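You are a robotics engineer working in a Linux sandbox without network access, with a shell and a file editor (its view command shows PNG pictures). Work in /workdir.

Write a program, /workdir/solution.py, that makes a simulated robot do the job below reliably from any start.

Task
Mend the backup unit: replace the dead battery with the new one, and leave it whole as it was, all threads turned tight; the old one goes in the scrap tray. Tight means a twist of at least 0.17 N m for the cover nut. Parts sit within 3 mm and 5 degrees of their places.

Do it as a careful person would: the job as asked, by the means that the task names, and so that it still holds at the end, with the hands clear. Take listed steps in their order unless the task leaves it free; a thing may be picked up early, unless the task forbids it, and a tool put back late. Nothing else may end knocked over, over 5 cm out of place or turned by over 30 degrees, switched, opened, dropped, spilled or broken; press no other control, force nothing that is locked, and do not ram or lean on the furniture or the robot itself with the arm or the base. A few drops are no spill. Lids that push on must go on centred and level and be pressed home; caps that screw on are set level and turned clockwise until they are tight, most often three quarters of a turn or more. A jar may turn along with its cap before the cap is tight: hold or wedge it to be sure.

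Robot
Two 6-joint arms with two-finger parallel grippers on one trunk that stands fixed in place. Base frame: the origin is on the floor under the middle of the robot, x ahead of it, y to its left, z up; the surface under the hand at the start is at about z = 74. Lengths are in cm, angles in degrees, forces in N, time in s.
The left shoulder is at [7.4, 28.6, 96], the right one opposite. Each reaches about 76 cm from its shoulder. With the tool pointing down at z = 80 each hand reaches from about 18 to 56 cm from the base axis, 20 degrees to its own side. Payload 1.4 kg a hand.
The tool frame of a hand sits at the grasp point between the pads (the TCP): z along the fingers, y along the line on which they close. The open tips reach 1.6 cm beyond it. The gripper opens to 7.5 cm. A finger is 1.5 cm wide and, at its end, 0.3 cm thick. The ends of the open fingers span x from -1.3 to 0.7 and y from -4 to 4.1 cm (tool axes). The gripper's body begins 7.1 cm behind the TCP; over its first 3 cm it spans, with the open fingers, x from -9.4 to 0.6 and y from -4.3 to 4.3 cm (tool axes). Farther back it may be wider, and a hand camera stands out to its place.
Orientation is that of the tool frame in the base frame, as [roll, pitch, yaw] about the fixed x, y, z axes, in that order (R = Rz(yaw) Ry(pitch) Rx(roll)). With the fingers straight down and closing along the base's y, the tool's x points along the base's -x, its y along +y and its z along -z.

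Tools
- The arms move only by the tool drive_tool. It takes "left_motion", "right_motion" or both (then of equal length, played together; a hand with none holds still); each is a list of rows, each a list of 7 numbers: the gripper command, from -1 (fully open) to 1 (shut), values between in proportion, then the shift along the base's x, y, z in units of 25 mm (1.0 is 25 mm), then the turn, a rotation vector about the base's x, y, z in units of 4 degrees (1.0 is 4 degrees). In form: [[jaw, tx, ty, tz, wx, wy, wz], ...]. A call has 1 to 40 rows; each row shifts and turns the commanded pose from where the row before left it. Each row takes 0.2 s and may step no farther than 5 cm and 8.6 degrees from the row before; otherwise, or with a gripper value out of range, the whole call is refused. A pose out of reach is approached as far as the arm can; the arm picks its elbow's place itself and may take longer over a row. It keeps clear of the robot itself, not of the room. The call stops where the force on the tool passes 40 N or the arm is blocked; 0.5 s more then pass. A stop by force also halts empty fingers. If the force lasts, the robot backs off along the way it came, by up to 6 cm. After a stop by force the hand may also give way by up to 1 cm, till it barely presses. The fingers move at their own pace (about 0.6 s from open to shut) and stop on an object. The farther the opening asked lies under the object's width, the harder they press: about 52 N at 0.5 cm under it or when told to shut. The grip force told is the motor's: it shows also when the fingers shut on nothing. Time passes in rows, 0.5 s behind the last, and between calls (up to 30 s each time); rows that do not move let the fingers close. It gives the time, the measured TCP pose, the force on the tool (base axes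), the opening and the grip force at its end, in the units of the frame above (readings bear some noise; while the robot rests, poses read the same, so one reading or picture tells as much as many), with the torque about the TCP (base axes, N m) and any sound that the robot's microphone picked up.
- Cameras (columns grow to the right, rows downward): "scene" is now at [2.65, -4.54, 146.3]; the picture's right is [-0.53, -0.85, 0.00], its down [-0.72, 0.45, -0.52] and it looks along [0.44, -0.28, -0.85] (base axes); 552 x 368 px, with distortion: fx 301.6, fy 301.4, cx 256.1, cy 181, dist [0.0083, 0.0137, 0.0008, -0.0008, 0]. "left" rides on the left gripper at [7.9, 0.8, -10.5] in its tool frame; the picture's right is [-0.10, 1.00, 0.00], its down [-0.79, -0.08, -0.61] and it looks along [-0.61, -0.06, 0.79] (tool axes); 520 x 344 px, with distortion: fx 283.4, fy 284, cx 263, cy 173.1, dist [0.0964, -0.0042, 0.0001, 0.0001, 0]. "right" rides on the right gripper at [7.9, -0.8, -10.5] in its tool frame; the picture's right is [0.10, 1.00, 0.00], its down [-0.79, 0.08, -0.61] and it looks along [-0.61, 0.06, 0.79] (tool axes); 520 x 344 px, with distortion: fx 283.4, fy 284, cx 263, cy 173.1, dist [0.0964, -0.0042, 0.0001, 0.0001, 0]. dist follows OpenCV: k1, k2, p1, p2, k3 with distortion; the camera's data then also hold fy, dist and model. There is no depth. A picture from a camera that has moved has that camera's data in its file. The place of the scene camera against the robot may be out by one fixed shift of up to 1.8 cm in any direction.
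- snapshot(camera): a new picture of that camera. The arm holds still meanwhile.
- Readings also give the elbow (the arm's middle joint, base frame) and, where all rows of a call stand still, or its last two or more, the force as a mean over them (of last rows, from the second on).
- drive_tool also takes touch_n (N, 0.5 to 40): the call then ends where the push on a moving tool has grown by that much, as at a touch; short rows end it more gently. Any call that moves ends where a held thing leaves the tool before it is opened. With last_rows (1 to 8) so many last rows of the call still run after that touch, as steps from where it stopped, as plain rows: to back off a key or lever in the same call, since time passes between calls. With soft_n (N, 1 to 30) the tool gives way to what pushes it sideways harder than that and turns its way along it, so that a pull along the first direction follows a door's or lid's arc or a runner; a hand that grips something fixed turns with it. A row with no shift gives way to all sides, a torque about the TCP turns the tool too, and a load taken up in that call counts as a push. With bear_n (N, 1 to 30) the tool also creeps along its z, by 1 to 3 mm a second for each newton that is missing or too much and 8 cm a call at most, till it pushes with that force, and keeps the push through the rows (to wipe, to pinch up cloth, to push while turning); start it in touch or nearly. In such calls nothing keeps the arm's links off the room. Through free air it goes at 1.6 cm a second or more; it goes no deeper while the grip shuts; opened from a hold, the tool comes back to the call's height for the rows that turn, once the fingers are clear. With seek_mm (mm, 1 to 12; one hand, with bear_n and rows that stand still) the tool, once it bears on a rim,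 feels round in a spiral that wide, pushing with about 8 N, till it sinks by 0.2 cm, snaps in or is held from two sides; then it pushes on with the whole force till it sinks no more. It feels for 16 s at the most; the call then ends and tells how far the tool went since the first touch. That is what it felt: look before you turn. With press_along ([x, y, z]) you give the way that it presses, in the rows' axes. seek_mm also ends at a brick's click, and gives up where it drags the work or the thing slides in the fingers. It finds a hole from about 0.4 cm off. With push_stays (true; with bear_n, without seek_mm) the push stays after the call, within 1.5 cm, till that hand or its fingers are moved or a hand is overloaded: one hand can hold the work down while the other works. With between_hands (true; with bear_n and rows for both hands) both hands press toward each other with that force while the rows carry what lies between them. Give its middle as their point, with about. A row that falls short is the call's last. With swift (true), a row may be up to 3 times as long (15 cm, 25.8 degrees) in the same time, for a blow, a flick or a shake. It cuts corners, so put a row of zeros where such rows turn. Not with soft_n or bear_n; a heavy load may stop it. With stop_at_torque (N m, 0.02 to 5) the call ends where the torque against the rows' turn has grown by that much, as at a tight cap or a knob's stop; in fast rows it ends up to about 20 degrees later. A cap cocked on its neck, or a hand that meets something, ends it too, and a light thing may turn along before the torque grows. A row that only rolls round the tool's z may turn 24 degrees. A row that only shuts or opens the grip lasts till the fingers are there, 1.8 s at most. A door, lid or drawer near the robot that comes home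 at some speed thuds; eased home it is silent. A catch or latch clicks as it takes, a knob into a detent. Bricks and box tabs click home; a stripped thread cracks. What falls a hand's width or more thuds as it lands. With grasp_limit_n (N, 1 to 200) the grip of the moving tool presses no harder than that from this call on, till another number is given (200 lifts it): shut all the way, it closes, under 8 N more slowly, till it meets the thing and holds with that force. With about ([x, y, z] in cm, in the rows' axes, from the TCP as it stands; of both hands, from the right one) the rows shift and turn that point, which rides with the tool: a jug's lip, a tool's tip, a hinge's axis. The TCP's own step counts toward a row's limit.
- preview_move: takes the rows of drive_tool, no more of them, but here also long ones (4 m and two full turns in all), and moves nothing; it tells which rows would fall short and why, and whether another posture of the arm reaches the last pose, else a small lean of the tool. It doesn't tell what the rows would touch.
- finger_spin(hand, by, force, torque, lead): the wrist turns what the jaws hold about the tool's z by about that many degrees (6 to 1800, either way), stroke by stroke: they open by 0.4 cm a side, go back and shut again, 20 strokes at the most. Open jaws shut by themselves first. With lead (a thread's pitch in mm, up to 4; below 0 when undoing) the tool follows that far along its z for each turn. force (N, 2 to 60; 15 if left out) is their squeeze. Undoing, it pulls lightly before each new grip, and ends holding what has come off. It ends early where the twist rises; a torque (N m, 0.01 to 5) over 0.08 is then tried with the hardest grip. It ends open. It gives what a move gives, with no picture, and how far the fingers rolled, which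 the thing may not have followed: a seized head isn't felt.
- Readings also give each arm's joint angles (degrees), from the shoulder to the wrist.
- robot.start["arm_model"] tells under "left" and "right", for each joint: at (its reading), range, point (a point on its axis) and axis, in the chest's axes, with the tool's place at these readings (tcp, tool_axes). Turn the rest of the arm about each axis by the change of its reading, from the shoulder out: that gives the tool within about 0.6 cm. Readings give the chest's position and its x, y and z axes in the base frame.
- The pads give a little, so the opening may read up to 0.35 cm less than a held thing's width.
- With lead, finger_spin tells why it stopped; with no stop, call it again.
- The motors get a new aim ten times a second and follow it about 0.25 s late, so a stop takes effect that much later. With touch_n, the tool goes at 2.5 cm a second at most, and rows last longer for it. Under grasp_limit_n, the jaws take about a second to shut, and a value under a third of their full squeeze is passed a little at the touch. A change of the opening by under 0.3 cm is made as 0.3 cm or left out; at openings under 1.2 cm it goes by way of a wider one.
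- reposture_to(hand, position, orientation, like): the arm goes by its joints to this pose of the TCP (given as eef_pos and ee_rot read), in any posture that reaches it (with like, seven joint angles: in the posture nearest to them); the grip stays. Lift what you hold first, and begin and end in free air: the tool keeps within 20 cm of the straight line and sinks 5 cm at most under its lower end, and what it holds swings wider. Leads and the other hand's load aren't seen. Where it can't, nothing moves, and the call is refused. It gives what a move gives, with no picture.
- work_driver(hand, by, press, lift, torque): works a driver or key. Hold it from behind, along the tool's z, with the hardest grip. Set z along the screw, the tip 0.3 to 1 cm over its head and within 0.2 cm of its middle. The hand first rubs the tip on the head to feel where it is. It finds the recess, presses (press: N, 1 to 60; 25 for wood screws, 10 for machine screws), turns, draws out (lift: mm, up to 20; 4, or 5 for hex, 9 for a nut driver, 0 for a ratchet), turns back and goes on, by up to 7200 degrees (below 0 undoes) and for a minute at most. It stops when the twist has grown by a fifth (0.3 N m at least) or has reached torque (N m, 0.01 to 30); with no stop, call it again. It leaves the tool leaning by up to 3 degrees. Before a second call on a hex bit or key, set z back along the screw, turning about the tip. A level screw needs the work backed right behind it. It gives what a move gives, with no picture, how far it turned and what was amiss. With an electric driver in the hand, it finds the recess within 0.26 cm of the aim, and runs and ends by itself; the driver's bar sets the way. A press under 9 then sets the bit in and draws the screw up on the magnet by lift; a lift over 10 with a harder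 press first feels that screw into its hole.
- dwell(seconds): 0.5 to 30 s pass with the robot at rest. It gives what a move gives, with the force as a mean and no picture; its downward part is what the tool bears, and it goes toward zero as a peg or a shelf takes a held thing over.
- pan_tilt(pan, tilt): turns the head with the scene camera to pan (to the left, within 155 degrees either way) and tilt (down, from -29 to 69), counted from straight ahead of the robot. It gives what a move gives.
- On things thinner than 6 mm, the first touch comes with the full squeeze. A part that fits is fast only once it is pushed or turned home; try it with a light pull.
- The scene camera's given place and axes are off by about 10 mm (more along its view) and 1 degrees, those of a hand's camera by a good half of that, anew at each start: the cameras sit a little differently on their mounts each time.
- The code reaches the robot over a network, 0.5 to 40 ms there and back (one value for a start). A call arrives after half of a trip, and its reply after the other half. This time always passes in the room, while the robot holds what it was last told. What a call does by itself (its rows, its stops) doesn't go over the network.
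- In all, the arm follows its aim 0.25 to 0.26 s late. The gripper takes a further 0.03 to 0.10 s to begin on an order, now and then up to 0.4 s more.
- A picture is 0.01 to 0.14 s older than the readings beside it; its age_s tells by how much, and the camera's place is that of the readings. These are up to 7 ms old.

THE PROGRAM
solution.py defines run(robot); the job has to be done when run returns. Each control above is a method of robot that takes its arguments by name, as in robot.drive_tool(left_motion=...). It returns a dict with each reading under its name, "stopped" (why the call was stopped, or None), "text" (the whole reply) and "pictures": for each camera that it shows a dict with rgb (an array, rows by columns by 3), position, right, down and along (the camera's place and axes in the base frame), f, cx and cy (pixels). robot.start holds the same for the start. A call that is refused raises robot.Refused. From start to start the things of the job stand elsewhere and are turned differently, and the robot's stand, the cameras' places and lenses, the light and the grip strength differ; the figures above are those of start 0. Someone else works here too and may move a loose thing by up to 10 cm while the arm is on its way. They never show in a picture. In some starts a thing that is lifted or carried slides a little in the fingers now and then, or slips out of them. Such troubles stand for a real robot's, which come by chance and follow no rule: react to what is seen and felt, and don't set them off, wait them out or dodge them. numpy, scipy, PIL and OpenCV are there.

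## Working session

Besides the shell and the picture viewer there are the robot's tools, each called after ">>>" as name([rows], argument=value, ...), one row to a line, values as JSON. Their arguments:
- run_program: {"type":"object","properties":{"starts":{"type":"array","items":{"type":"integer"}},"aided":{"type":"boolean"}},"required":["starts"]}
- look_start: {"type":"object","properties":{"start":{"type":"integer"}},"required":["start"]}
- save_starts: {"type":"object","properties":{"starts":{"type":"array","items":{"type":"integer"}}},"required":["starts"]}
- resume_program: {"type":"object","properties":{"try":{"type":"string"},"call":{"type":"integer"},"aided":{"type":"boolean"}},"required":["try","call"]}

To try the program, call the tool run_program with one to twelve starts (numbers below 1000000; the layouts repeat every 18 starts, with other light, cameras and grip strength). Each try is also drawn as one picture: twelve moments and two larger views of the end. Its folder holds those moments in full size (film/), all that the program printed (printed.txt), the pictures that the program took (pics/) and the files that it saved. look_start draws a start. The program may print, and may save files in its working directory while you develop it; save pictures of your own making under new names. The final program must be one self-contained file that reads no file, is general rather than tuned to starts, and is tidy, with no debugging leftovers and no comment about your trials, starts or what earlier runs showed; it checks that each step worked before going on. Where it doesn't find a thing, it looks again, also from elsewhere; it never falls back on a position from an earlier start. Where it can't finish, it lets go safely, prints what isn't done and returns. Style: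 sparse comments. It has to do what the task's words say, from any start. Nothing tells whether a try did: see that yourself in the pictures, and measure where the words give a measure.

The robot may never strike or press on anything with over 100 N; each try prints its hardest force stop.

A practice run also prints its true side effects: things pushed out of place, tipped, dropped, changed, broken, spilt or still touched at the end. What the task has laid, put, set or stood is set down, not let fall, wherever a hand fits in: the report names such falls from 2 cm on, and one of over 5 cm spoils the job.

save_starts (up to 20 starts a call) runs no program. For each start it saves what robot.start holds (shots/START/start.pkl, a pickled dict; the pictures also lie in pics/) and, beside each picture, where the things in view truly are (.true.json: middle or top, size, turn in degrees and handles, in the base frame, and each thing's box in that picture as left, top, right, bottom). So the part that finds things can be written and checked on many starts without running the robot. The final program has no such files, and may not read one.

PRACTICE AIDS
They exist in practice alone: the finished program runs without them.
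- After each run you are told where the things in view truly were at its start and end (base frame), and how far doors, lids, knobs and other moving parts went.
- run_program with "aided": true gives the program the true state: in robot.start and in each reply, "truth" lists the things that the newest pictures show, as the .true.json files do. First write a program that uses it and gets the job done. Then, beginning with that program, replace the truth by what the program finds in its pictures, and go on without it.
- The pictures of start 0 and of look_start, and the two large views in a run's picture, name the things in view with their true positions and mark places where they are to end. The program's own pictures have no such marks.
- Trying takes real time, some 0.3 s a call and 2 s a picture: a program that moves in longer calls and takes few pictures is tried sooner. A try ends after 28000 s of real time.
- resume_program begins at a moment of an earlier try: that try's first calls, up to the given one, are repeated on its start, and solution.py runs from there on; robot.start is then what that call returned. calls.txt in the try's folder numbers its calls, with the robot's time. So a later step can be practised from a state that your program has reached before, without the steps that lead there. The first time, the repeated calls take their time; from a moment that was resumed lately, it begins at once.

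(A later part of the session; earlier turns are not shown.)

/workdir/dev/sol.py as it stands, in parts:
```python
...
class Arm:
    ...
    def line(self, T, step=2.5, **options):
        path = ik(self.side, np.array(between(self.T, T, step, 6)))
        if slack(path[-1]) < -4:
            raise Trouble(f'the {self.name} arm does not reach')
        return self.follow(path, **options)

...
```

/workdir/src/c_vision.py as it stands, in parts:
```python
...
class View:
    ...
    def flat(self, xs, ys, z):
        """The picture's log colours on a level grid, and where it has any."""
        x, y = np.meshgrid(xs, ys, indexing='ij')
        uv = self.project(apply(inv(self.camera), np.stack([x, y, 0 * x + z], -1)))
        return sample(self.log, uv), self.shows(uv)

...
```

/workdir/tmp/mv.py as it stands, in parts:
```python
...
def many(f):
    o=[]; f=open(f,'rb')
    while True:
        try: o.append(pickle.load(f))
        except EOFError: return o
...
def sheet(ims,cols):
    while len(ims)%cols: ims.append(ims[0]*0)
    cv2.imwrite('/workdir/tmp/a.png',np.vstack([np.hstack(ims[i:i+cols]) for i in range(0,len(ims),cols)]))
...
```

```bash
cd /workdir/runs; sed -n '330,392p' 026_start10/log.txt | cut -c1-190
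```

```text
395 627 === STEP 12 tighten the left nut cpu 31
395 627 stroke left 30 -290 -140
397 631 travel left 1 3 [-10.  34. 105.  17.  71. -36.] miss [ 0.09  0.58 -0.11 -0.17  0.02  0.18]
398 631 snap 63 left
398 631 see left nut 0.40 fit 0.95 77 like 0.89 [-0.02  0.07 -0.01  0.02  0.03 -0.  ] err [-0.39  0.17 -0.02 52.95]
399 632 reach left nut [ 0.08  0.05  0.04  0.06 -0.64  0.27]
401 636 lift left nut [-0.08 -0.06 -0.1   0.01  0.37 -0.09] [-1.3 -1.2 -3.8]
402 636 snap 64 left
402 636 gauge left nut fit 0.91 45 in tool [-0.03  0.   -0.09  0.01 -0.4  -0.01] width 2.25
403 641 travel left 3 1 [  8.  63.  29.  82. 119.  79.] miss [-0.03 -1.23  1.58 -1.22  0.33 -0.01]
404 641 snap 65 left
404 641 gauge left nut fit 0.85 46 in tool [ 0.01 -0.    0.01  0.05 -0.21 -0.06] width 2.25
404 641 see backup unit 0.40 fit 0.84 66 like 0.19 [-0.13  0.05 -0.02 -0.1  -0.02 -0.16] err [-0.57 -0.06  0.03 -0.06]
404 641 see backup unit 1.50 fit 0.84 66 like 0.19 [-0.13  0.06 -0.02 -0.14 -0.07 -0.22] err [-0.57 -0.06  0.03 -0.13]
404 641 TROUBLE the backup unit is not where it was
405 645 travel left 0 0 [-55.  -5.  92.  75.  90.   0.] miss [-0.42  0.32 -1.24  0.67  0.06 -0.37]
407 646 snap 66 scene
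407 646 spot backup unit 0.63 (array([52.7 , 20.93, 73.46]), np.float64(-147.0)) err [-1.14  0.48 -0.49  1.06]
407 646 stroke left 30 -295 -135
408 651 travel left 0 0 [  8.  63.  30.  85. 119.  85.] miss [ 0.16 -0.91  2.11 -0.7  -0.38  0.17]
409 651 snap 67 left
409 651 gauge left nut fit 0.85 46 in tool [ 0.01 -0.    0.    0.05 -0.11 -0.06] width 2.25
409 651 see backup unit 0.40 fit 0.91 79 like 0.52 [ 0.5  -0.52 -0.08 -0.05  0.24 -1.06] err [-0.63 -0.05 -0.03  0.02]
411 652 snap 68 left
411 652 gauge left nut fit 0.85 46 in tool [ 0.    0.    0.    0.03 -0.09 -0.04] width 2.25
411 652 see backup unit 0.40 fit 0.91 128 like 0.80 [ 0.06 -0.01 -0.03  0.13  0.26  0.23] err [-0.54 -0.07  0.02  0.26]
416 656 above left nut 0 (0, 0) [ 0.01 -0.12  0.99  0.34  0.56 -0.2 ]
417 657 landed [ 0.08 -0.02  1.12  0.05 -0.56 -0.12] [15.4 -3.8  1.1]
418 660 rubbed [-0.46  0.02  1.38 -0.14  0.78 -0.03] [14.7 -3.9  1.2]
423 665 above left nut 1 (0, 0) [-0.26  0.06  1.09  0.69  1.86 -1.83]
424 666 landed [-0.45  0.05  0.93  0.41  1.55 -0.57] [10.4 -1.6  0.4]
425 669 rubbed [-0.48  0.02  1.09 -0.27  1.67 -0.56] [-6.1  0.3 -2.2]
430 673 above left nut 2 (0, 0) [ 0.3  -0.16  1.98 -0.06 -0.92 -0.03]
431 675 landed [ 0.13  0.08  0.98  0.23  0.21 -0.19] [-5.8  0.8  6.7]
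432 678 rubbed [ 0.12  0.1   1.09  0.18 -0.45  0.19] [ 7.8 -1.8  4.9]
434 679 snap 69 left
434 679 gauge left nut fit 0.83 45 in tool [ 0.    0.   -0.02 -0.01  0.06  0.01] width 2.23
434 679 see backup unit 0.40 fit 0.91 142 like 0.80 [ 0.1   0.25 -0.02  0.13  0.34 -0.69] err [-0.5   0.06  0.03  0.57]
439 683 above left nut 3 [0.1 0. ] [-0.87  0.13  0.81  0.58  2.35  0.01]
440 684 landed [-0.3   0.15  0.63  0.72  2.09 -1.78] [-17.4   2.1   6. ]
442 690 do 1 True [ 1.59 -0.14  0.19 -0.5  -2.73 -0.12] [-13.1  -2.5  -0.3] [ 0.08 -0.12  0.05] 2.25
447 702 do 2 True [-0.28 -0.78 -0.01 -1.59  0.43 -0.54] [-16.6  -2.7   0.9] [ 0.04 -0.11  0.06] 2.30
452 713 do 3 True [ 1.25 -0.08 -0.05 -0.53 -2.9  -0.71] [-12.   -2.5  -1. ] [ 0.11 -0.14  0.06] 2.12
457 726 do 4 True [ 0.42  0.02 -0.04 -0.69 -0.81 -0.08] [15.2  0.5  5.5] [0.09 0.13 0.13] 2.12
461 734 bad width 0.00
462 736 TROUBLE the left arm does not reach
462 736 stroke left 30 -290 -140
464 738 travel left 2 0 [  8.  63.  30.  81. 119.  78.] miss [-0.09  0.42  0.53  0.21 -0.   -0.32]
465 738 snap 70 left
465 738 see backup unit 0.40 fit 0.43 165 like 0.45 [ 0.07 -0.04 -0.04 -0.08  0.29 -1.31] err [-0.5  -0.07  0.01  0.27]
465 738 see backup unit 1.50 fit 0.43 165 like 0.45 [ 0.07 -0.04 -0.04 -0.09  0.29 -1.34] err [-0.5  -0.07  0.01  0.24]
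465 738 TROUBLE the backup unit is not where it was
466 742 travel left 1 0 [-55.  -5.  92.  75.  90.   0.] miss [ 0.17 -0.24 -1.25 -0.02  0.13  0.39]
468 743 snap 71 scene
468 743 spot backup unit 0.57 (array([52.98, 21.13, 73.4 ]), np.float64(-149.0)) err [-1.06  0.47 -0.55  1.26]
468 743 stroke left 22 -285 -145
470 749 travel left 0 0 [  5.  61.  33.  79. 111.  70.] miss [-0.56 -0.57  1.81 -0.81 -0.29 -0.67]
471 749 snap 72 left
471 749 see backup unit 0.40 fit 0.36 162 like 0.24 [ 0.51 -0.52 -0.1  -0.12 -0.01 -1.24] err [-0.56 -0.05 -0.05  0.03]
471 749 see backup unit 1.50 fit 0.21 180 like 0.19 [ 0.04  0.2  -0.05 -0.15  0.15 -1.26] err [-1.01  0.67  0.    0.01]
471 749 TROUBLE the backup unit is not where it was
472 753 travel left 1 0 [-55.  -5.  92.  75.  90.   0.] miss [-0.37  0.89 -1.78  0.5  -0.27 -0.14]
474 754 snap 73 scene
```

```bash
cd /workdir/runs; sed -n '50,100p;256,282p' 026_start12/log.txt | cut -c1-190
```

```text
37 67 travel right 0 0 [ 41.  43.  77.  15.  65. -24.] miss [-0.11  0.09  0.08  0.32 -0.8  -0.27]
38 67 snap 11 right
38 67 calibration view 0.87 [-1.03  0.48  0.36  0.03 -0.1   0.04]
38 67 offset [  0.13   1.36  -2.26   2.8    1.14  -0.51  48.17  23.45 -36.82] rms [1.35 1.05 1.41 0.32 0.18 0.46] err [ 0.17  0.25  0.05 -0.82]
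38 67 head error [-0.99  0.44  0.  ]
39 70 travel right 0 0 [11. 37. 78. 55. 89. -4.] miss [ 0.29 -0.46  0.95  0.46  0.6   0.03]
40 70 snap 12 right
40 70 see scrap tray 0.40 fit 0.73 212 like 0.60 [-1.78 -0.36  0.06 -0.34  0.2  -0.34] err [ -0.06  -0.59   0.06 179.54]
41 73 travel right 0 0 [24. 58. 43. 59. 88. -6.] miss [-0.06  0.33 -0.91 -0.12 -0.08 -0.1 ]
42 73 snap 13 right
42 73 see new battery 0.40 fit 0.88 420 like 0.80 [-1.6   0.14 -0.24 -0.68  0.36  0.45] err [-0.17  0.11 -0.25 -0.2 ]
42 73 === STEP 1 bring the new battery within reach cpu 12
42 73 route new battery NONE
42 73 route new battery NONE
42 73 drag right [ 57.56 -11.57  78.4 ] [53.96 -5.31 78.4 ] [17. 47. 94. -1. 93. 49.] expect [58.93 -3.15] -142.77
44 78 travel right 0 1 [17. 42. 92.  6. 93. 49.] miss [ 0.04 -0.27  0.26 -1.24 -0.06  0.01]
46 84 dragged [ 0.05  0.2  -0.02 -0.12 -0.02  0.31]
49 89 travel right 2 0 [26. 54. 52. 55. 89. -3.] miss [ 0.06  0.21  0.01 -0.13 -0.03  0.1 ]
50 89 snap 14 right
50 89 see new battery 0.40 fit 0.10 237 like -0.04 [ 0.06  0.07 -0.01  0.12 -0.01 -0.82] err [ -0.61   1.82  -0.02 -49.58]
50 89 see new battery 1.50 fit 0.18 234 like 0.17 [ 1.33  2.79  0.24 -0.12 -0.14  5.58] err [  0.65   4.55   0.23 -43.18]
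50 89 TROUBLE the new battery is not where it was
51 94 travel right 0 0 [-55.  -5.  92.  75.  90.   0.] miss [ 0.29 -0.64 -0.24 -0.1   0.36  0.29]
53 95 snap 15 scene
53 95 spot new battery 0.78 (array([60.87, -4.91, 73.88]), np.float64(-93.0)) err [ 1.29 -0.   -0.13  0.76]
53 95 route new battery NONE
53 95 route new battery NONE
53 95 drag right [ 59.07 -11.69  78.4 ] [55.54 -5.39 78.4 ] [17. 49. 89.  2. 93. 49.] expect [60.5  -3.12] -141.60
55 102 travel right 0 1 [17. 45. 87.  8. 93. 49.] miss [ 0.24 -0.01  0.37  0.02 -0.14  0.03]
57 108 dragged [ 0.17 -0.87 -0.61 -1.26  0.23 -0.88]
60 114 travel right 2 0 [26. 59. 41. 60. 89. -4.] miss [-0.16  0.67 -1.59  0.84  0.02  0.29]
61 114 snap 16 right
61 114 see new battery 0.40 fit 0.12 238 like 0.42 [ 0.05  0.02  0.02  0.03  0.04 -0.21] err [  1.04  -1.3    0.01 -31.81]
61 114 see new battery 1.50 fit 0.87 414 like 0.80 [-1.18  1.33 -0.19 -0.77  0.46 31.56] err [-0.18  0.05 -0.2  -0.03]
61 114 route new battery r x0.0 yaw180 lean40 ->(42,-1,-75) c9.8 ; l x0.0 yaw-0 lean20 ->(48,22,-37) c9.8
63 120 travel right 0 1 [ 23.  67.  41.  42.  62. -40.] miss [-0.16 -0.44  0.61 -0.51 -0.05 -0.36]
64 120 snap 17 right
64 120 see new battery 0.40 fit 0.82 192 like 0.81 [ 0.18  0.06 -0.16 -0.52 -0.03 -0.39] err [-0.01  0.1  -0.17 -0.43]
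67 123 reach new battery [-0.04 -0.12  0.2   0.    0.34  0.12]
69 127 lift new battery [ 0.14  0.21  0.74  0.28 -0.81  0.37] [-11.8  -3.   -7.9]
70 127 snap 18 right
70 127 gauge new battery fit 0.64 77 in tool [-0.13  0.   -0.37 -0.15  0.79  0.56] width 4.28
71 130 travel right 0 0 [ 30.  41.  89.  37.  51. -71.] miss [ 0.05  0.36 -0.08  0.2   0.13  0.37]
72 130 snap 19 right
72 130 gauge new battery fit 0.77 83 in tool [-0.02  0.   -0.13  0.12 -2.34 -0.05] width 4.28
74 132 put new battery 0.20 [-0.15  0.08  0.18  0.13  0.29 -0.17] [-0.5 -1.5  3.5]
78 136 snap 20 right
78 136 see new battery 0.40 fit 0.80 194 like 0.74 [-0.01  0.12  0.04 -0.62 -0.19  0.17] err [-0.2   0.44  0.03  0.  ]
78 136 route new battery l x0.0 yaw-0 lean20 ->(48,22,-37) c2.0
78 136 route dead battery l x1.5 yaw-0 lean48 ->(48,-20,-46) c8.8
78 136 route cover l x0.0 yaw-0 lean32 ->(58,41,-30) c4.1
311 536 === STEP 7 put the dead battery in the scrap tray cpu 26
311 536 route dead battery l x1.5 yaw-0 lean48 ->(48,-20,-46) c8.8
313 542 travel left 1 3 [  6.  23. 124. -11.  68. -21.] miss [ 0.17  0.36  0.55  0.13  0.5  -0.12]
314 542 snap 44 left
314 542 see backup unit 0.40 fit 0.70 487 like 0.68 [-0.2  -0.14  0.08  0.1  -0.57  0.06] err [ 1.12  0.08  0.13 -0.26]
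318 546 reach dead battery [ 0.14 -0.02  0.29  0.31 -0.1   0.08]
320 549 lift dead battery [-0.69  0.13 -0.64  0.39  1.72  0.34] [-1.6 -0.3 -7.7]
321 549 snap 45 left
321 549 gauge dead battery fit 0.73 36 in tool [-0.22 -0.02 -0.24 -0.25  1.11 -0.25] width 4.28
322 554 travel left 3 1 [50. 67. 47. 17. 93.  2.] miss [ 0.01 -0.58 -0.15 -0.58 -0.48 -0.28]
323 554 snap 46 left
323 554 gauge dead battery fit 0.79 35 in tool [ 0.    0.   -0.01  0.09 -0.78 -0.11] width 4.28
323 554 see scrap tray 0.40 fit 0.04 81 like 0.21 [-0.06 -0.46  0.31 -0.27  0.43  0.92] err [  -0.12   -1.05    0.31 -179.54]
323 554 see scrap tray 1.50 fit 0.34 155 like 0.61 [ 2.16 -1.11  1.42  0.06 -1.38  1.57] err [   2.09   -1.7     1.42 -178.88]
323 554 TROUBLE the scrap tray is not where it was
324 561 travel left 1 0 [-55.  -5.  92.  75.  90.   0.] miss [-0.39  0.22 -1.59  0.05  0.18 -0.3 ]
326 562 snap 47 scene
326 562 spot scrap tray 0.64 (array([ 51.94, -20.34,  73.85]), np.float64(84.0)) err [  1.24   0.06  -0.15 179.95]
326 562 route dead battery l x1.5 yaw-0 lean48 ->(49,-17,-16) c6.6
327 570 travel left 0 1 [ 52.  72.  36.  29. 116.  25.] miss [ 0.18 -0.2   0.66 -0.68  0.54  0.21]
328 570 snap 48 left
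328 570 gauge dead battery fit 0.66 35 in tool [-0.    0.   -0.    0.07 -0.03 -0.06] width 4.28
328 570 see scrap tray 0.40 fit 0.33 77 like 0.51 [-0.   -0.01 -0.02 -0.04  0.   -0.03] err [  1.24   0.05  -0.02 179.93]
328 570 see scrap tray 1.50 fit 0.37 76 like 0.49 [ 0.    0.   -0.06 -0.07  0.   -0.02] err [  1.24   0.06  -0.01 179.93]
328 570 TROUBLE the scrap tray is not where it was
329 578 travel left 1 0 [-55.  -5.  92.  75.  90.   0.] miss [-0.26 -0.11  0.41 -0.53 -0.12 -0.13]
331 579 snap 49 scene
```

```bash
cd /workdir; cat dev/lay.py; cat tmp/t6.py; ls shots | tr '\n' ' '; cat tmp/mm.py
```

```text
from base import *
LAY={0:((49.4,-6.7,-157),(31.5,-49.3,148),(14.4,-50.8,-140)),1:((49.9,37.2,-91),(58.3,1.0,-102),(50.8,-18.9,-72)),2:((50.8,20.7,-62),(56.7,1.4,-100),(41.3,-10.6,-83)),
3:((52.1,17.9,-73),(70.9,-13.6,-85),(50.9,-23.6,-93)),4:((41.5,34.4,-62),(56.4,.7,-168),(40.5,-16.5,-88)),5:((49.9,29.5,-61),(70.7,-4.6,-3),(53.2,-22.2,-122)),
6:((55.4,23.2,-117),(71.9,-11.1,-25),(52.9,-24.1,-107)),7:((49.1,10.2,-73),(73.8,11.2,-47),(70.2,-6.9,-34)),8:((53,13.8,-66),(59.2,-5.5,-91),(44.8,-17.2,-86)),
9:((47.5,28.3,-134),(66.1,-9.1,-129),(60.4,-26.3,-84)),10:((53.8,20.4,-148),(59.6,.3,-72),(42.3,-15.9,-84)),11:((42.2,29.3,-112),(54.7,-5,151),(47.3,-23.1,-67)),
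12:((48,23.2,-36),(59.6,-4.9,-94),(50.7,-20.4,-96)),13:((50.9,18.8,-74),(68.5,.2,-119),(60,-21.7,-92)),14:((55.3,17.8,-112),(73,-1.5,-92),(63.1,-17.1,-88)),
15:((46.5,18.6,-97),(69.4,9.7,-44),(66.8,-13,-50)),16:((48.7,30.8,-122),(63.7,-7.1,-77),(47.1,-17.4,-99)),17:((52.5,19.7,-72),(71.9,-8.2,147),(53.6,-26.1,-88))}
def P(x,z=74): return pose(Rz(x[2]),[x[0],x[1],z])
from mv import *
from lay import LAY
class A:
    def __init__(s,n): s.name=n; s.side=1 if n=='left' else -1; s.offset=np.zeros(6)
    room=Arm.room
arms=[A('left'),A('right')]
def view(st):
    if st in (0,1,3,6,7,9,13,16): return snap(f'20:{st}:3')
    if st in (2,5,8,10,11,14,15,17): return View(pickle.load(open(f'/workdir/runs/006_start{st}/snap005.pkl','rb'))['pic'])
def fmt(route):
    o=[]
    for l in route:
        g=l.grip; o.append('%s x%.1f lean%.0f ->(%.0f,%.0f,%.0f) c%.1f'%(l.arm.name[0],g.T[0,3],g.lean,*l.target[:2,3],yaw_of(l.target),l.cost))
    return ' ; '.join(o) or 'NONE'
for st in map(int,sys.argv[1:]):
    v=view(st); U,N,Tr=(standing(*p) for p in LAY[st])
    T,s=v.search(CLOSED,U[:2,3],5); v.camera[:3,3]-=T[:3,3]-U[:3,3]
    bare,cl=bare_ground(v,[(CLOSED,U),(NEW,N),(TRAY,Tr)],[np.array([[x,s*y,z] for x in (14,34) for y in (38,47) for z in (101,125)],float) for s in (1,-1)])
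    t=time.time(); print('==',st)
    th=make_battery('n',NEW); th.T=N; th.inside=False
    for k in range(5):
        r=plan_route(arms,Terrain(bare,cl,[(CASE,U),(TRAY,Tr)]),th,(U@th.seat)[None],np.zeros(1),True)
        print('  new',fmt(r),'t%.0f'%(time.time()-t), r and r[0].arm.room(th.T@r[0].grip.T).round())
        if r: break
        d=plan_drag(arms,Terrain(bare,cl,[(CLOSED,U),(TRAY,Tr),(NEW,th.T)]),Terrain(bare,cl,[(CLOSED,U),(TRAY,Tr)]),th)
        if d is None: print('  no drag'); break
        a,A_,B_,th.T=d; print('  drag',a.name,A_[:3,3],B_[:3,3],ik(a.side,A_).round(),'->',th.T[:2,3],yaw_of(th.T).round())
0 1 10 11 12 13 14 15 16 17 2 3 32 4 5 50 6 7 8 9 from mv import *
r,s,a,b=map(int,sys.argv[1:5])
for c,h,raw,aim,F,Tq,w,wt,stp in many(f'/workdir/runs/{r:03d}_start{s}/moves.pkl'):
    if a<=c<=b: print(c,h[0],raw.round(1),'aim-raw',aim-raw,'F',F,'M',Tq,w,(stp or '')[:30])
```

```bash
cd /workdir/tmp; python mv.py 3 1 26:12:46 26:12:48 26:12:12 26:10:65 26:10:70 26:12:14
```

```text
(no output)
```

View /workdir/tmp/a.png

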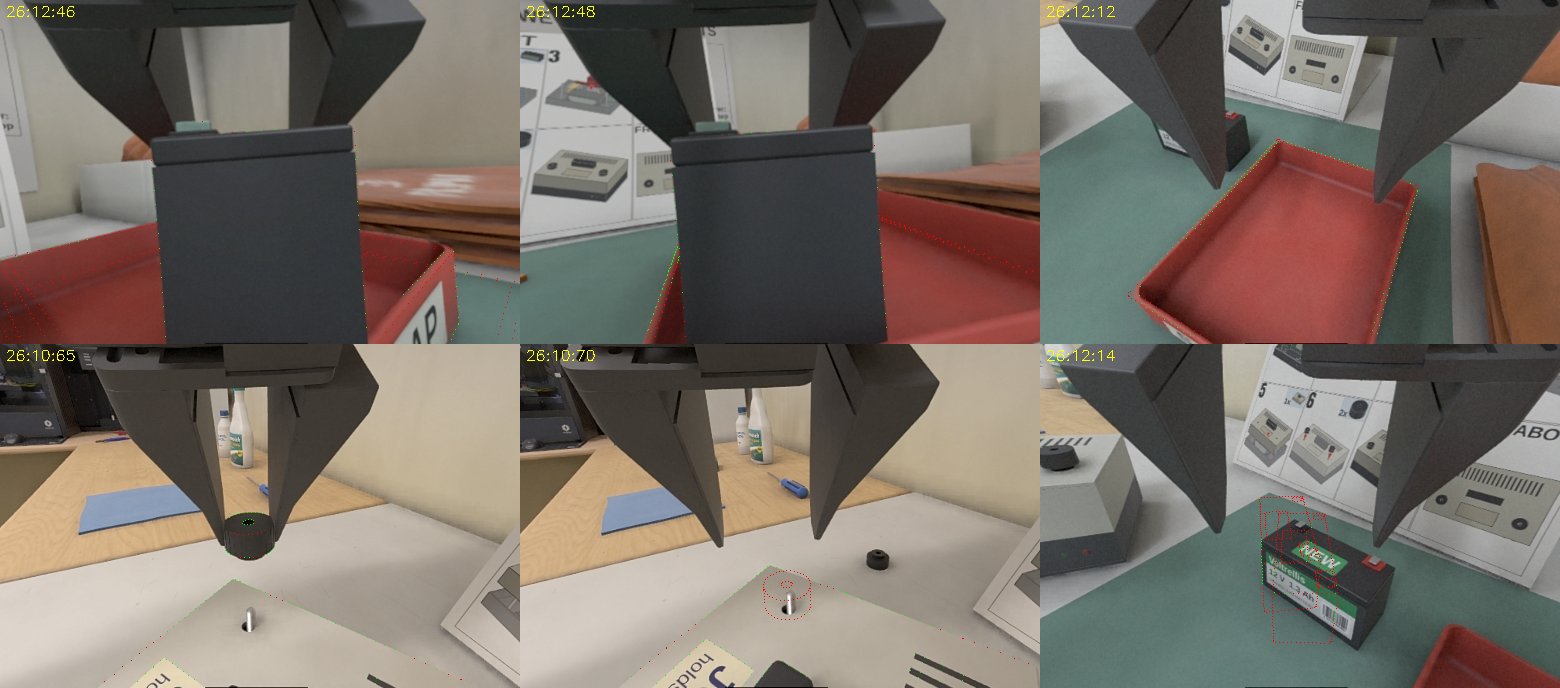

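```bash
cd /workdir/tmp; cat > mm2.py <<'E'
from mv import *
r,s,a,b=map(int,sys.argv[1:5])
for c,h,raw,aim,head,wt,mode,F,lag in many(f'/workdir/runs/{r:03d}_start{s}/moves2.pkl'):
    if a<=c<=b: print(c,raw.round(0),'aim-raw',aim-raw,'h',''.join('-0+'[int(x)+1] for x in head),'F',F.round(0),'lag',lag[1:4,0],lag[1:4,1],mode[:3])
E
python mm2.py 26 10 408 461
```

```text
408 [  8.  62.  32.  83. 119.  87.] aim-raw [ 0.12  2.73 -4.17  2.29  0.7   0.31] h ++-+++ F [-12.   2.  -2.] lag [-0.68  0.85 -0.51] [1.18 1.2  1.08] (True, 0.0, 16)
410 [  8.  66.  29.  80. 119.  86.] aim-raw [ 0.08  1.91 -2.69  0.95  0.26 -0.51] h ++--+- F [ 1. -1. -1.] lag [-1.25  2.17 -0.95] [1.47 1.2  1.2 ] (True, 0.0, 3)
412 [  8.  66.  30.  82. 119.  86.] aim-raw [ 0.08  2.56 -5.14  3.17 -0.52 -0.21] h ++-+-- F [-8.  2. -2.] lag [-0.85  1.8  -1.56] [1.33 1.08 0.73] (True, 0.0, 1)
413 [  8.  66.  29.  82. 119.  87.] aim-raw [ 0.05  2.72 -4.97  2.59 -0.55  0.01] h ++-+-+ F [-11.   2.  -1.] lag [-1.03  2.8  -1.94] [1.38 1.2  1.  ] (True, 0.0, 1)
414 [  8.  68.  25.  84. 119.  87.] aim-raw [ 0.04  1.22 -1.91  0.8  -0.53 -0.58] h ++-+-- F [-4.  1.  0.] lag [-1.15  3.12 -1.94] [1.42 1.2  1.  ] (True, 0.0, 1)
415 [  8.  68.  25.  83. 119.  86.] aim-raw [ 0.08  1.64 -3.08  2.28 -0.55 -0.36] h ++-+-- F [12. -1.  2.] lag [-0.48  1.89 -1.94] [1.25 0.88 1.  ] (True, 0.0, 1)
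416 [  8.  68.  26.  83. 119.  86.] aim-raw [-0.09  2.02 -4.31  4.33 -0.62 -0.35] h ++-+-- F [11. -2.  0.] lag [-0.46  2.11 -1.94] [1.24 0.94 1.  ] (True, 0.0, 1)
417 [  8.  64.  33.  78. 119.  86.] aim-raw [-0.15  0.38 -2.02  1.78 -0.88 -0.25] h --+--- F [15. -4.  1.] lag [-0.46  2.82 -2.74] [1.24 1.12 1.2 ] (True, 1, 2)
418 [  8.  65.  31.  81. 119.  86.] aim-raw [-0.06 -0.12 -0.58 -0.43 -0.47 -0.37] h --+--- F [15. -4.  1.] lag [-0.46  2.82 -2.74] [1.24 1.12 1.2 ] (True, 1, 14)
419 [  8.  65.  28.  84. 119.  86.] aim-raw [-0.27  2.81 -4.7   2.41  0.22  0.03] h -+-+++ F [-14.   2.  -3.] lag [-0.46  2.82 -2.74] [1.24 1.12 1.2 ] (True, 0.0, 1)
420 [  8.  68.  27.  84. 119.  86.] aim-raw [-0.27  3.18 -5.22  2.52  0.14  0.13] h -+-+++ F [12. -3.  4.] lag [-1.06  3.17 -1.98] [1.39 1.2  0.99] (True, 0.0, 1)
421 [  8.  68.  27.  84. 119.  86.] aim-raw [-0.2   3.22 -4.67  2.23  0.12  0.24] h -+-+++ F [ 1. -0.  1.] lag [-1.41  4.35 -1.98] [1.48 1.2  0.99] (True, 0.0, 1)
422 [  8.  68.  26.  84. 119.  86.] aim-raw [-0.36  3.36 -4.4   2.14 -0.66  0.06] h -+-+-+ F [-9.  1.  1.] lag [-1.54  5.01 -1.98] [1.51 1.2  0.99] (True, 0.0, 1)
423 [  8.  69.  24.  84. 119.  84.] aim-raw [-0.29  2.75 -2.29  2.35 -0.85  2.25] h -+-+-+ F [-25.   5.   1.] lag [-1.63  5.59 -1.98] [1.53 1.2  0.99] (True, 0.0, 1)
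424 [  8.  67.  28.  82. 119.  86.] aim-raw [-0.32 -1.93  0.8  -3.19 -1.07  0.67] h --+--+ F [10. -2.  0.] lag [-1.48  5.67 -1.98] [1.5  1.2  0.99] (True, 1, 3)
425 [  8.  67.  28.  83. 118.  85.] aim-raw [-0.15 -1.45  0.14 -2.89 -0.33  0.38] h --+--- F [-6.  0. -2.] lag [-1.48  5.67 -1.98] [1.5  1.2  0.99] (True, 1, 14)
426 [  8.  66.  24.  83. 119.  86.] aim-raw [-0.01  0.61 -2.37  0.62  0.25  0.67] h +---++ F [-11.   2.  -2.] lag [-1.48  5.67 -1.98] [1.5  1.2  0.99] (True, 0.0, 1)
427 [  8.  67.  26.  82. 119.  87.] aim-raw [-0.07  0.01  0.11 -0.3   0.22  0.36] h +-+-++ F [10. -2.  1.] lag [-1.81  4.27 -1.77] [1.21 0.85 1.1 ] (True, 0.0, 1)
428 [  8.  66.  28.  82. 119.  87.] aim-raw [-0.04  0.57 -1.33  0.34  0.33  0.36] h +-+-++ F [-10.   3.  -2.] lag [-1.81  2.54 -1.38] [1.21 1.2  1.2 ] (True, 0.0, 1)
429 [  8.  66.  28.  81. 119.  87.] aim-raw [ 0.03  0.55 -0.2   0.09  0.29  0.35] h +-+-++ F [ 4. -0.  0.] lag [-1.81  2.53 -1.45] [1.21 1.2  1.18] (True, 0.0, 1)
430 [  8.  66.  28.  81. 119.  86.] aim-raw [-0.07  0.56  0.16 -0.12 -0.55 -0.3 ] h +-+--- F [-4.  0. -1.] lag [-1.81  2.2  -1.39] [1.21 1.2  1.2 ] (True, 0.0, 1)
431 [  8.  67.  28.  81. 119.  86.] aim-raw [-0.26  3.47 -0.03 -0.69 -1.   -0.04] h -++--- F [-6.  1.  7.] lag [-1.81  1.92 -1.31] [1.21 1.2  1.2 ] (True, 1, 6)
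432 [  8.  65.  32.  79. 119.  86.] aim-raw [-0.25  1.16 -0.18 -0.11 -1.03 -0.45] h --+--- F [ 8. -2.  5.] lag [-1.81  1.92 -1.31] [1.21 1.2  1.2 ] (True, 1, 14)
433 [  8.  67.  28.  82. 119.  86.] aim-raw [-0.21  2.78 -4.25  2.57 -0.79 -0.34] h -+-+-- F [-2.  0. -0.] lag [-1.81  1.92 -1.31] [1.21 1.2  1.2 ] (True, 0.0, 1)
435 [  8.  68.  27.  84. 119.  85.] aim-raw [-0.41  4.08 -5.32  3.32 -0.97 -0.44] h -+-+-- F [-14.   2.   1.] lag [-1.69  2.45 -1.34] [1.16 1.2  1.2 ] (True, 0.0, 1)
436 [  8.  68.  26.  84. 119.  85.] aim-raw [-0.49  4.04 -4.29  2.95 -1.02 -0.48] h -+-+-- F [ 4. -2.  5.] lag [-2.18  4.1  -1.61] [1.35 1.2  1.2 ] (True, 0.0, 1)
437 [  8.  69.  25.  84. 119.  85.] aim-raw [-0.53  3.95 -3.12  2.39 -1.16 -0.38] h -+-+-- F [-6. -1.  5.] lag [-2.37  4.91 -1.61] [1.41 1.2  1.2 ] (True, 0.0, 1)
438 [  8.  68.  27.  84. 119.  85.] aim-raw [-0.53  5.25 -4.57  3.25 -1.15  0.36] h -+-+-+ F [ 6. -2.  8.] lag [-2.44  5.58 -1.61] [1.43 1.2  1.2 ] (True, 0.0, 1)
439 [  8.  68.  27.  84. 119.  85.] aim-raw [-0.54  5.23 -4.7   3.25 -1.15  0.38] h -+-+-+ F [ 0. -2.  6.] lag [-2.97  7.18 -1.61] [1.57 1.2  1.2 ] (True, 0.0, 1)
440 [  8.  70.  24.  84. 119.  83.] aim-raw [-0.48  3.7  -1.61 -2.11 -1.59  2.52] h -+---+ F [-17.   2.   6.] lag [-3.17  7.96 -1.61] [1.62 1.2  1.2 ] (True, 1, 5)
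441 [  8.  69.  26.  82. 119.  84.] aim-raw [-0.47  5.05 -4.25 -0.93 -1.59  1.62] h -+---+ F [-3. -0.  7.] lag [-3.17  7.96 -1.61] [1.62 1.2  1.2 ] (False, 0.0, 0)
442 [ -2.  66.  31.  76.  60. -83.] aim-raw [-0.47  2.51 -2.27  2.31  0.12 -0.34] h -+-+-- F [-13.  -2.  -0.] lag [-3.17  7.96 -1.61] [1.62 1.2  1.2 ] (True, 2.5, 16)
443 [ -2.  67.  28.  75.  60. -83.] aim-raw [-0.34  2.8  -5.36  2.41 -0.19 -0.11] h 000000 F [-14.  -2.  -2.] lag [-3.17  7.96 -1.61] [1.62 1.2  1.2 ] (False, 0.0, 1)
444 [ -1.  67.  27.  76.  60. -83.] aim-raw [-0.46  2.42 -4.4   1.87 -0.19 -0.12] h 000000 F [-9.  0. -2.] lag [-3.17  7.96 -1.61] [1.62 1.2  1.2 ] (False, 0.0, 0)
445 [  8.  67.  28.  78. 118.  85.] aim-raw [ 0.03  1.36 -1.31  0.85  0.42  0.16] h ++-+++ F [-11.   3.  -1.] lag [-3.17  7.96 -1.61] [1.62 1.2  1.2 ] (True, 0.0, 11)
446 [  8.  68.  27.  78. 119.  86.] aim-raw [ 0.03  0.79 -0.82  1.51 -0.09 -0.13] h ++-+++ F [ 8. -2.  1.] lag [-0.72  2.37 -0.21] [1.01 0.24 0.83] (False, 0.0, 0)
447 [ -1.  63.  38.  75.  59. -83.] aim-raw [-0.75  2.9  -2.95  1.1   1.3  -0.38] h -+-+-- F [-17.  -3.   1.] lag [-0.72  2.37 -0.21] [1.01 0.24 0.83] (True, 2.5, 16)
448 [ -1.  62.  39.  75.  59. -83.] aim-raw [-0.21  1.22 -3.01  0.75 -0.07 -0.24] h 000000 F [14.  1.  2.] lag [-0.72  2.37 -0.21] [1.01 0.24 0.83] (False, 0.0, 1)
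449 [ -1.  62.  39.  75.  59. -83.] aim-raw [-0.21  1.27 -3.01  0.79 -0.08 -0.21] h 000000 F [-5. -1. -1.] lag [-0.72  2.37 -0.21] [1.01 0.24 0.83] (False, 0.0, 0)
450 [  8.  64.  36.  76. 119.  85.] aim-raw [ 0.07  1.92 -2.41  1.26  0.08  0.38] h ++-+++ F [-18.   4.  -2.] lag [-0.72  2.37 -0.21] [1.01 0.24 0.83] (True, 0.0, 11)
451 [  8.  64.  35.  76. 119.  85.] aim-raw [-0.    1.13 -1.38  0.68 -0.13  0.3 ] h ++-+++ F [11. -5. 14.] lag [-0.85  2.23 -0.37] [1.04 0.24 0.87] (False, 0.0, 0)
452 [ -2.  64.  36.  73.  60. -84.] aim-raw [-0.28  1.91 -0.63  3.28  0.21  0.47] h -+-+-- F [-12.  -2.  -1.] lag [-0.85  2.23 -0.37] [1.04 0.24 0.87] (True, 2.5, 16)
453 [ -2.  64.  36.  73.  60. -84.] aim-raw [-0.19  0.96 -2.12  0.79 -0.18  0.07] h 000000 F [-13.  -1.  -2.] lag [-0.85  2.23 -0.37] [1.04 0.24 0.87] (False, 0.0, 1)
454 [ -2.  64.  36.  73.  60. -84.] aim-raw [-0.32  0.95 -2.02  0.79 -0.18  0.07] h 000000 F [-0. -0. -0.] lag [-0.85  2.23 -0.37] [1.04 0.24 0.87] (False, 0.0, 0)
455 [  8.  63.  37.  75. 119.  85.] aim-raw [ 0.09  2.25 -3.29  2.06  0.19  0.46] h ++-+++ F [-11.   4.  -1.] lag [-0.85  2.23 -0.37] [1.04 0.24 0.87] (True, 0.0, 11)
456 [  8.  64.  36.  76. 119.  85.] aim-raw [ 0.02  1.77 -2.13  1.31  0.08  0.38] h ++-+++ F [15. -2.  5.] lag [-1.1   2.82 -0.95] [1.11 0.39 1.02] (False, 0.0, 0)
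457 [ -2.  64.  36.  75.  60. -83.] aim-raw [-0.11  2.39 -1.59  2.23  0.32 -0.03] h -+-+-- F [15.  0.  6.] lag [-1.1   2.82 -0.95] [1.11 0.39 1.02] (True, 2.5, 16)
458 [ -2.  64.  36.  75.  60. -83.] aim-raw [-0.25  1.26 -2.29  0.85 -0.24 -0.02] h 000000 F [ 4. -1.  0.] lag [-1.1   2.82 -0.95] [1.11 0.39 1.02] (False, 0.0, 1)
459 [ -2.  64.  36.  75.  60. -83.] aim-raw [-0.33  1.24 -2.3   0.85 -0.29  0.  ] h 000000 F [ 0. -0.  0.] lag [-1.1   2.82 -0.95] [1.11 0.39 1.02] (False, 0.0, 0)
460 [  8.  64.  34.  76. 119.  85.] aim-raw [-0.13  2.22 -1.23  1.43  0.54  0.29] h ++-+++ F [-16.   3.  -0.] lag [-1.1   2.82 -0.95] [1.11 0.39 1.02] (True, 0.0, 11)
461 [  8.  64.  35.  77. 119.  86.] aim-raw [-0.11  1.78 -2.06  0.86 -0.06 -0.06] h ++-+++ F [-14.   2.  -2.] lag [-1.11  1.4  -0.56] [1.11 0.24 0.92] (False, 0.0, 0)
```

```bash
cd /workdir/tmp; cat > r1.py <<'E'
from mv import *
import matplotlib; matplotlib.use('Agg'); import matplotlib.pyplot as plt
rows=[]
for d in glob.glob('/workdir/runs/026_*'):
    for c,h,raw,aim,head,wt,mode,F,lag in many(d+'/moves2.pkl'):
        if mode[0] and not mode[1] and mode[2]>=3 and wt<1: rows.append([*raw,*(aim-raw),*head,mode[2],'swift' in mode[3]])
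A=np.array(rows); print(len(A))
fig,ax=plt.subplots(3,4,figsize=(18,11))
for j in range(6):
    a=ax.flat[j]; 
    for s,c in((1,'r'),(-1,'b')):
        m=(A[:,12+j]==s); a.scatter(A[m&(A[:,19]==0),2],A[m&(A[:,19]==0),6+j],c=c,s=8); a.scatter(A[m&(A[:,19]==1),2],A[m&(A[:,19]==1),6+j],c=c,s=12,marker='x')
    a.set_title(f'q{j+1} aim-raw vs q3'); a.grid(); a.set_ylim(-4,4)
    a=ax.flat[6+j]
    for s,c in((1,'r'),(-1,'b')):
        m=(A[:,12+j]==s)&(A[:,2]>45); a.scatter(A[m,j],A[m,6+j],c=c,s=8)
    a.set_title(f'q{j+1} aim-raw vs own'); a.grid(); a.set_ylim(-3,3)
plt.tight_layout(); plt.savefig('a.png',dpi=80)
E
python r1.py
```

```text
Traceback (most recent call last):
  File "/workdir/tmp/r1.py", line 2, in <module>
    import matplotlib; matplotlib.use('Agg'); import matplotlib.pyplot as plt
    ^^^^^^^^^^^^^^^^^
ModuleNotFoundError: No module named 'matplotlib'
```

View /workdir/tmp/a.png

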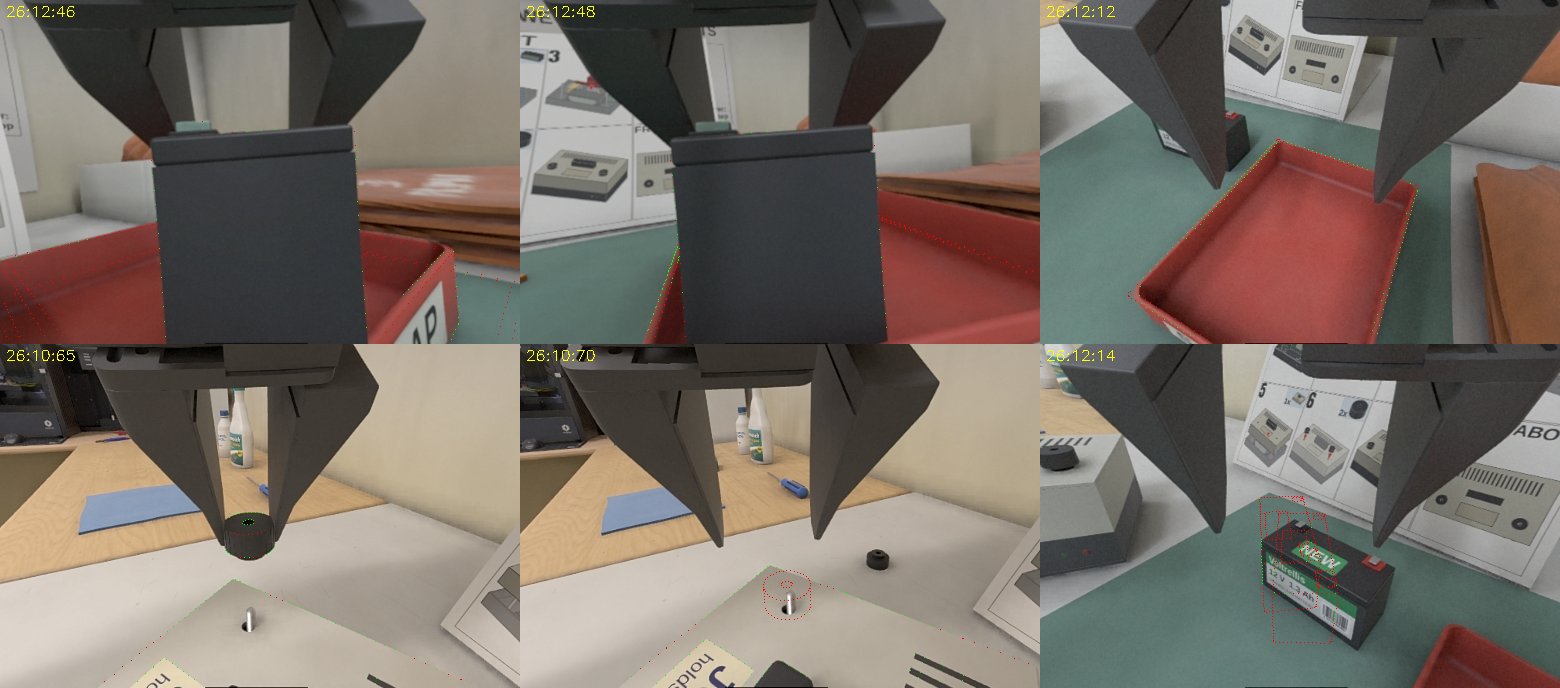

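```bash
cd /workdir/tmp; cat > pl.py <<'E'
import numpy as np, cv2
def plot(series,title='',ylim=None,w=400,h=300):
    im=np.full((h,w,3),255,'u1'); X=np.concatenate([s[0] for s in series]); Y=np.concatenate([s[1] for s in series])
    x0,x1=X.min(),X.max()+1e-6; y0,y1=ylim or (Y.min(),Y.max()+1e-6)
    f=lambda x,y:(int(30+(x-x0)/(x1-x0)*(w-40)),int(h-20-(y-y0)/(y1-y0)*(h-40)))
    for lo,hi,ax in((x0,x1,0),(y0,y1,1)):
        st=10**np.floor(np.log10((hi-lo)/3)); st*=5 if (hi-lo)/st>20 else 2 if (hi-lo)/st>10 else 1
        for t in np.arange(np.ceil(lo/st)*st,hi,st):
            a,b=(f(t,y0),f(t,y1)) if ax==0 else (f(x0,t),f(x1,t))
            cv2.line(im,a,b,(120,120,120) if abs(t)<1e-9 else (225,225,225)); cv2.putText(im,'%g'%round(t,3),(a[0]-8,h-6) if ax==0 else (1,a[1]+3),0,.33,(0,0,0))
    for x,y,c in series:
        for p in zip(x,np.clip(y,y0,y1)): cv2.circle(im,f(*p),2,c,-1)
    cv2.putText(im,title,(35,13),0,.45,(0,0,0)); return im
E
cat > r1.py <<'E'
from mv import *
from pl import plot
rows=[]
for d in glob.glob('/workdir/runs/026_*'):
    for c,h,raw,aim,head,wt,mode,F,lag in many(d+'/moves2.pkl'):
        if mode[0] and not mode[1] and mode[2]>=3 and wt<1: rows.append([*raw,*(aim-raw),*head,mode[2],'swift' in mode[3]])
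A=np.array(rows); print(len(A)); ims=[]
for xk in(0,1):
  for j in range(6):
    S=[]
    for s,sw,c in((1,0,(0,0,255)),(-1,0,(255,0,0)),(1,1,(0,170,255)),(-1,1,(200,200,0))):
        m=(A[:,12+j]==s)&(A[:,19]==sw)&((A[:,2]>50)|(xk==0)); S.append((A[m,j if xk else 2],A[m,6+j],c))
    ims.append(plot(S,f'q{j+1} aim-raw vs '+('own' if xk else 'q3'),(-3.5,3.5)))
sheet(ims,4)
E
python r1.py
```

```text
353
```

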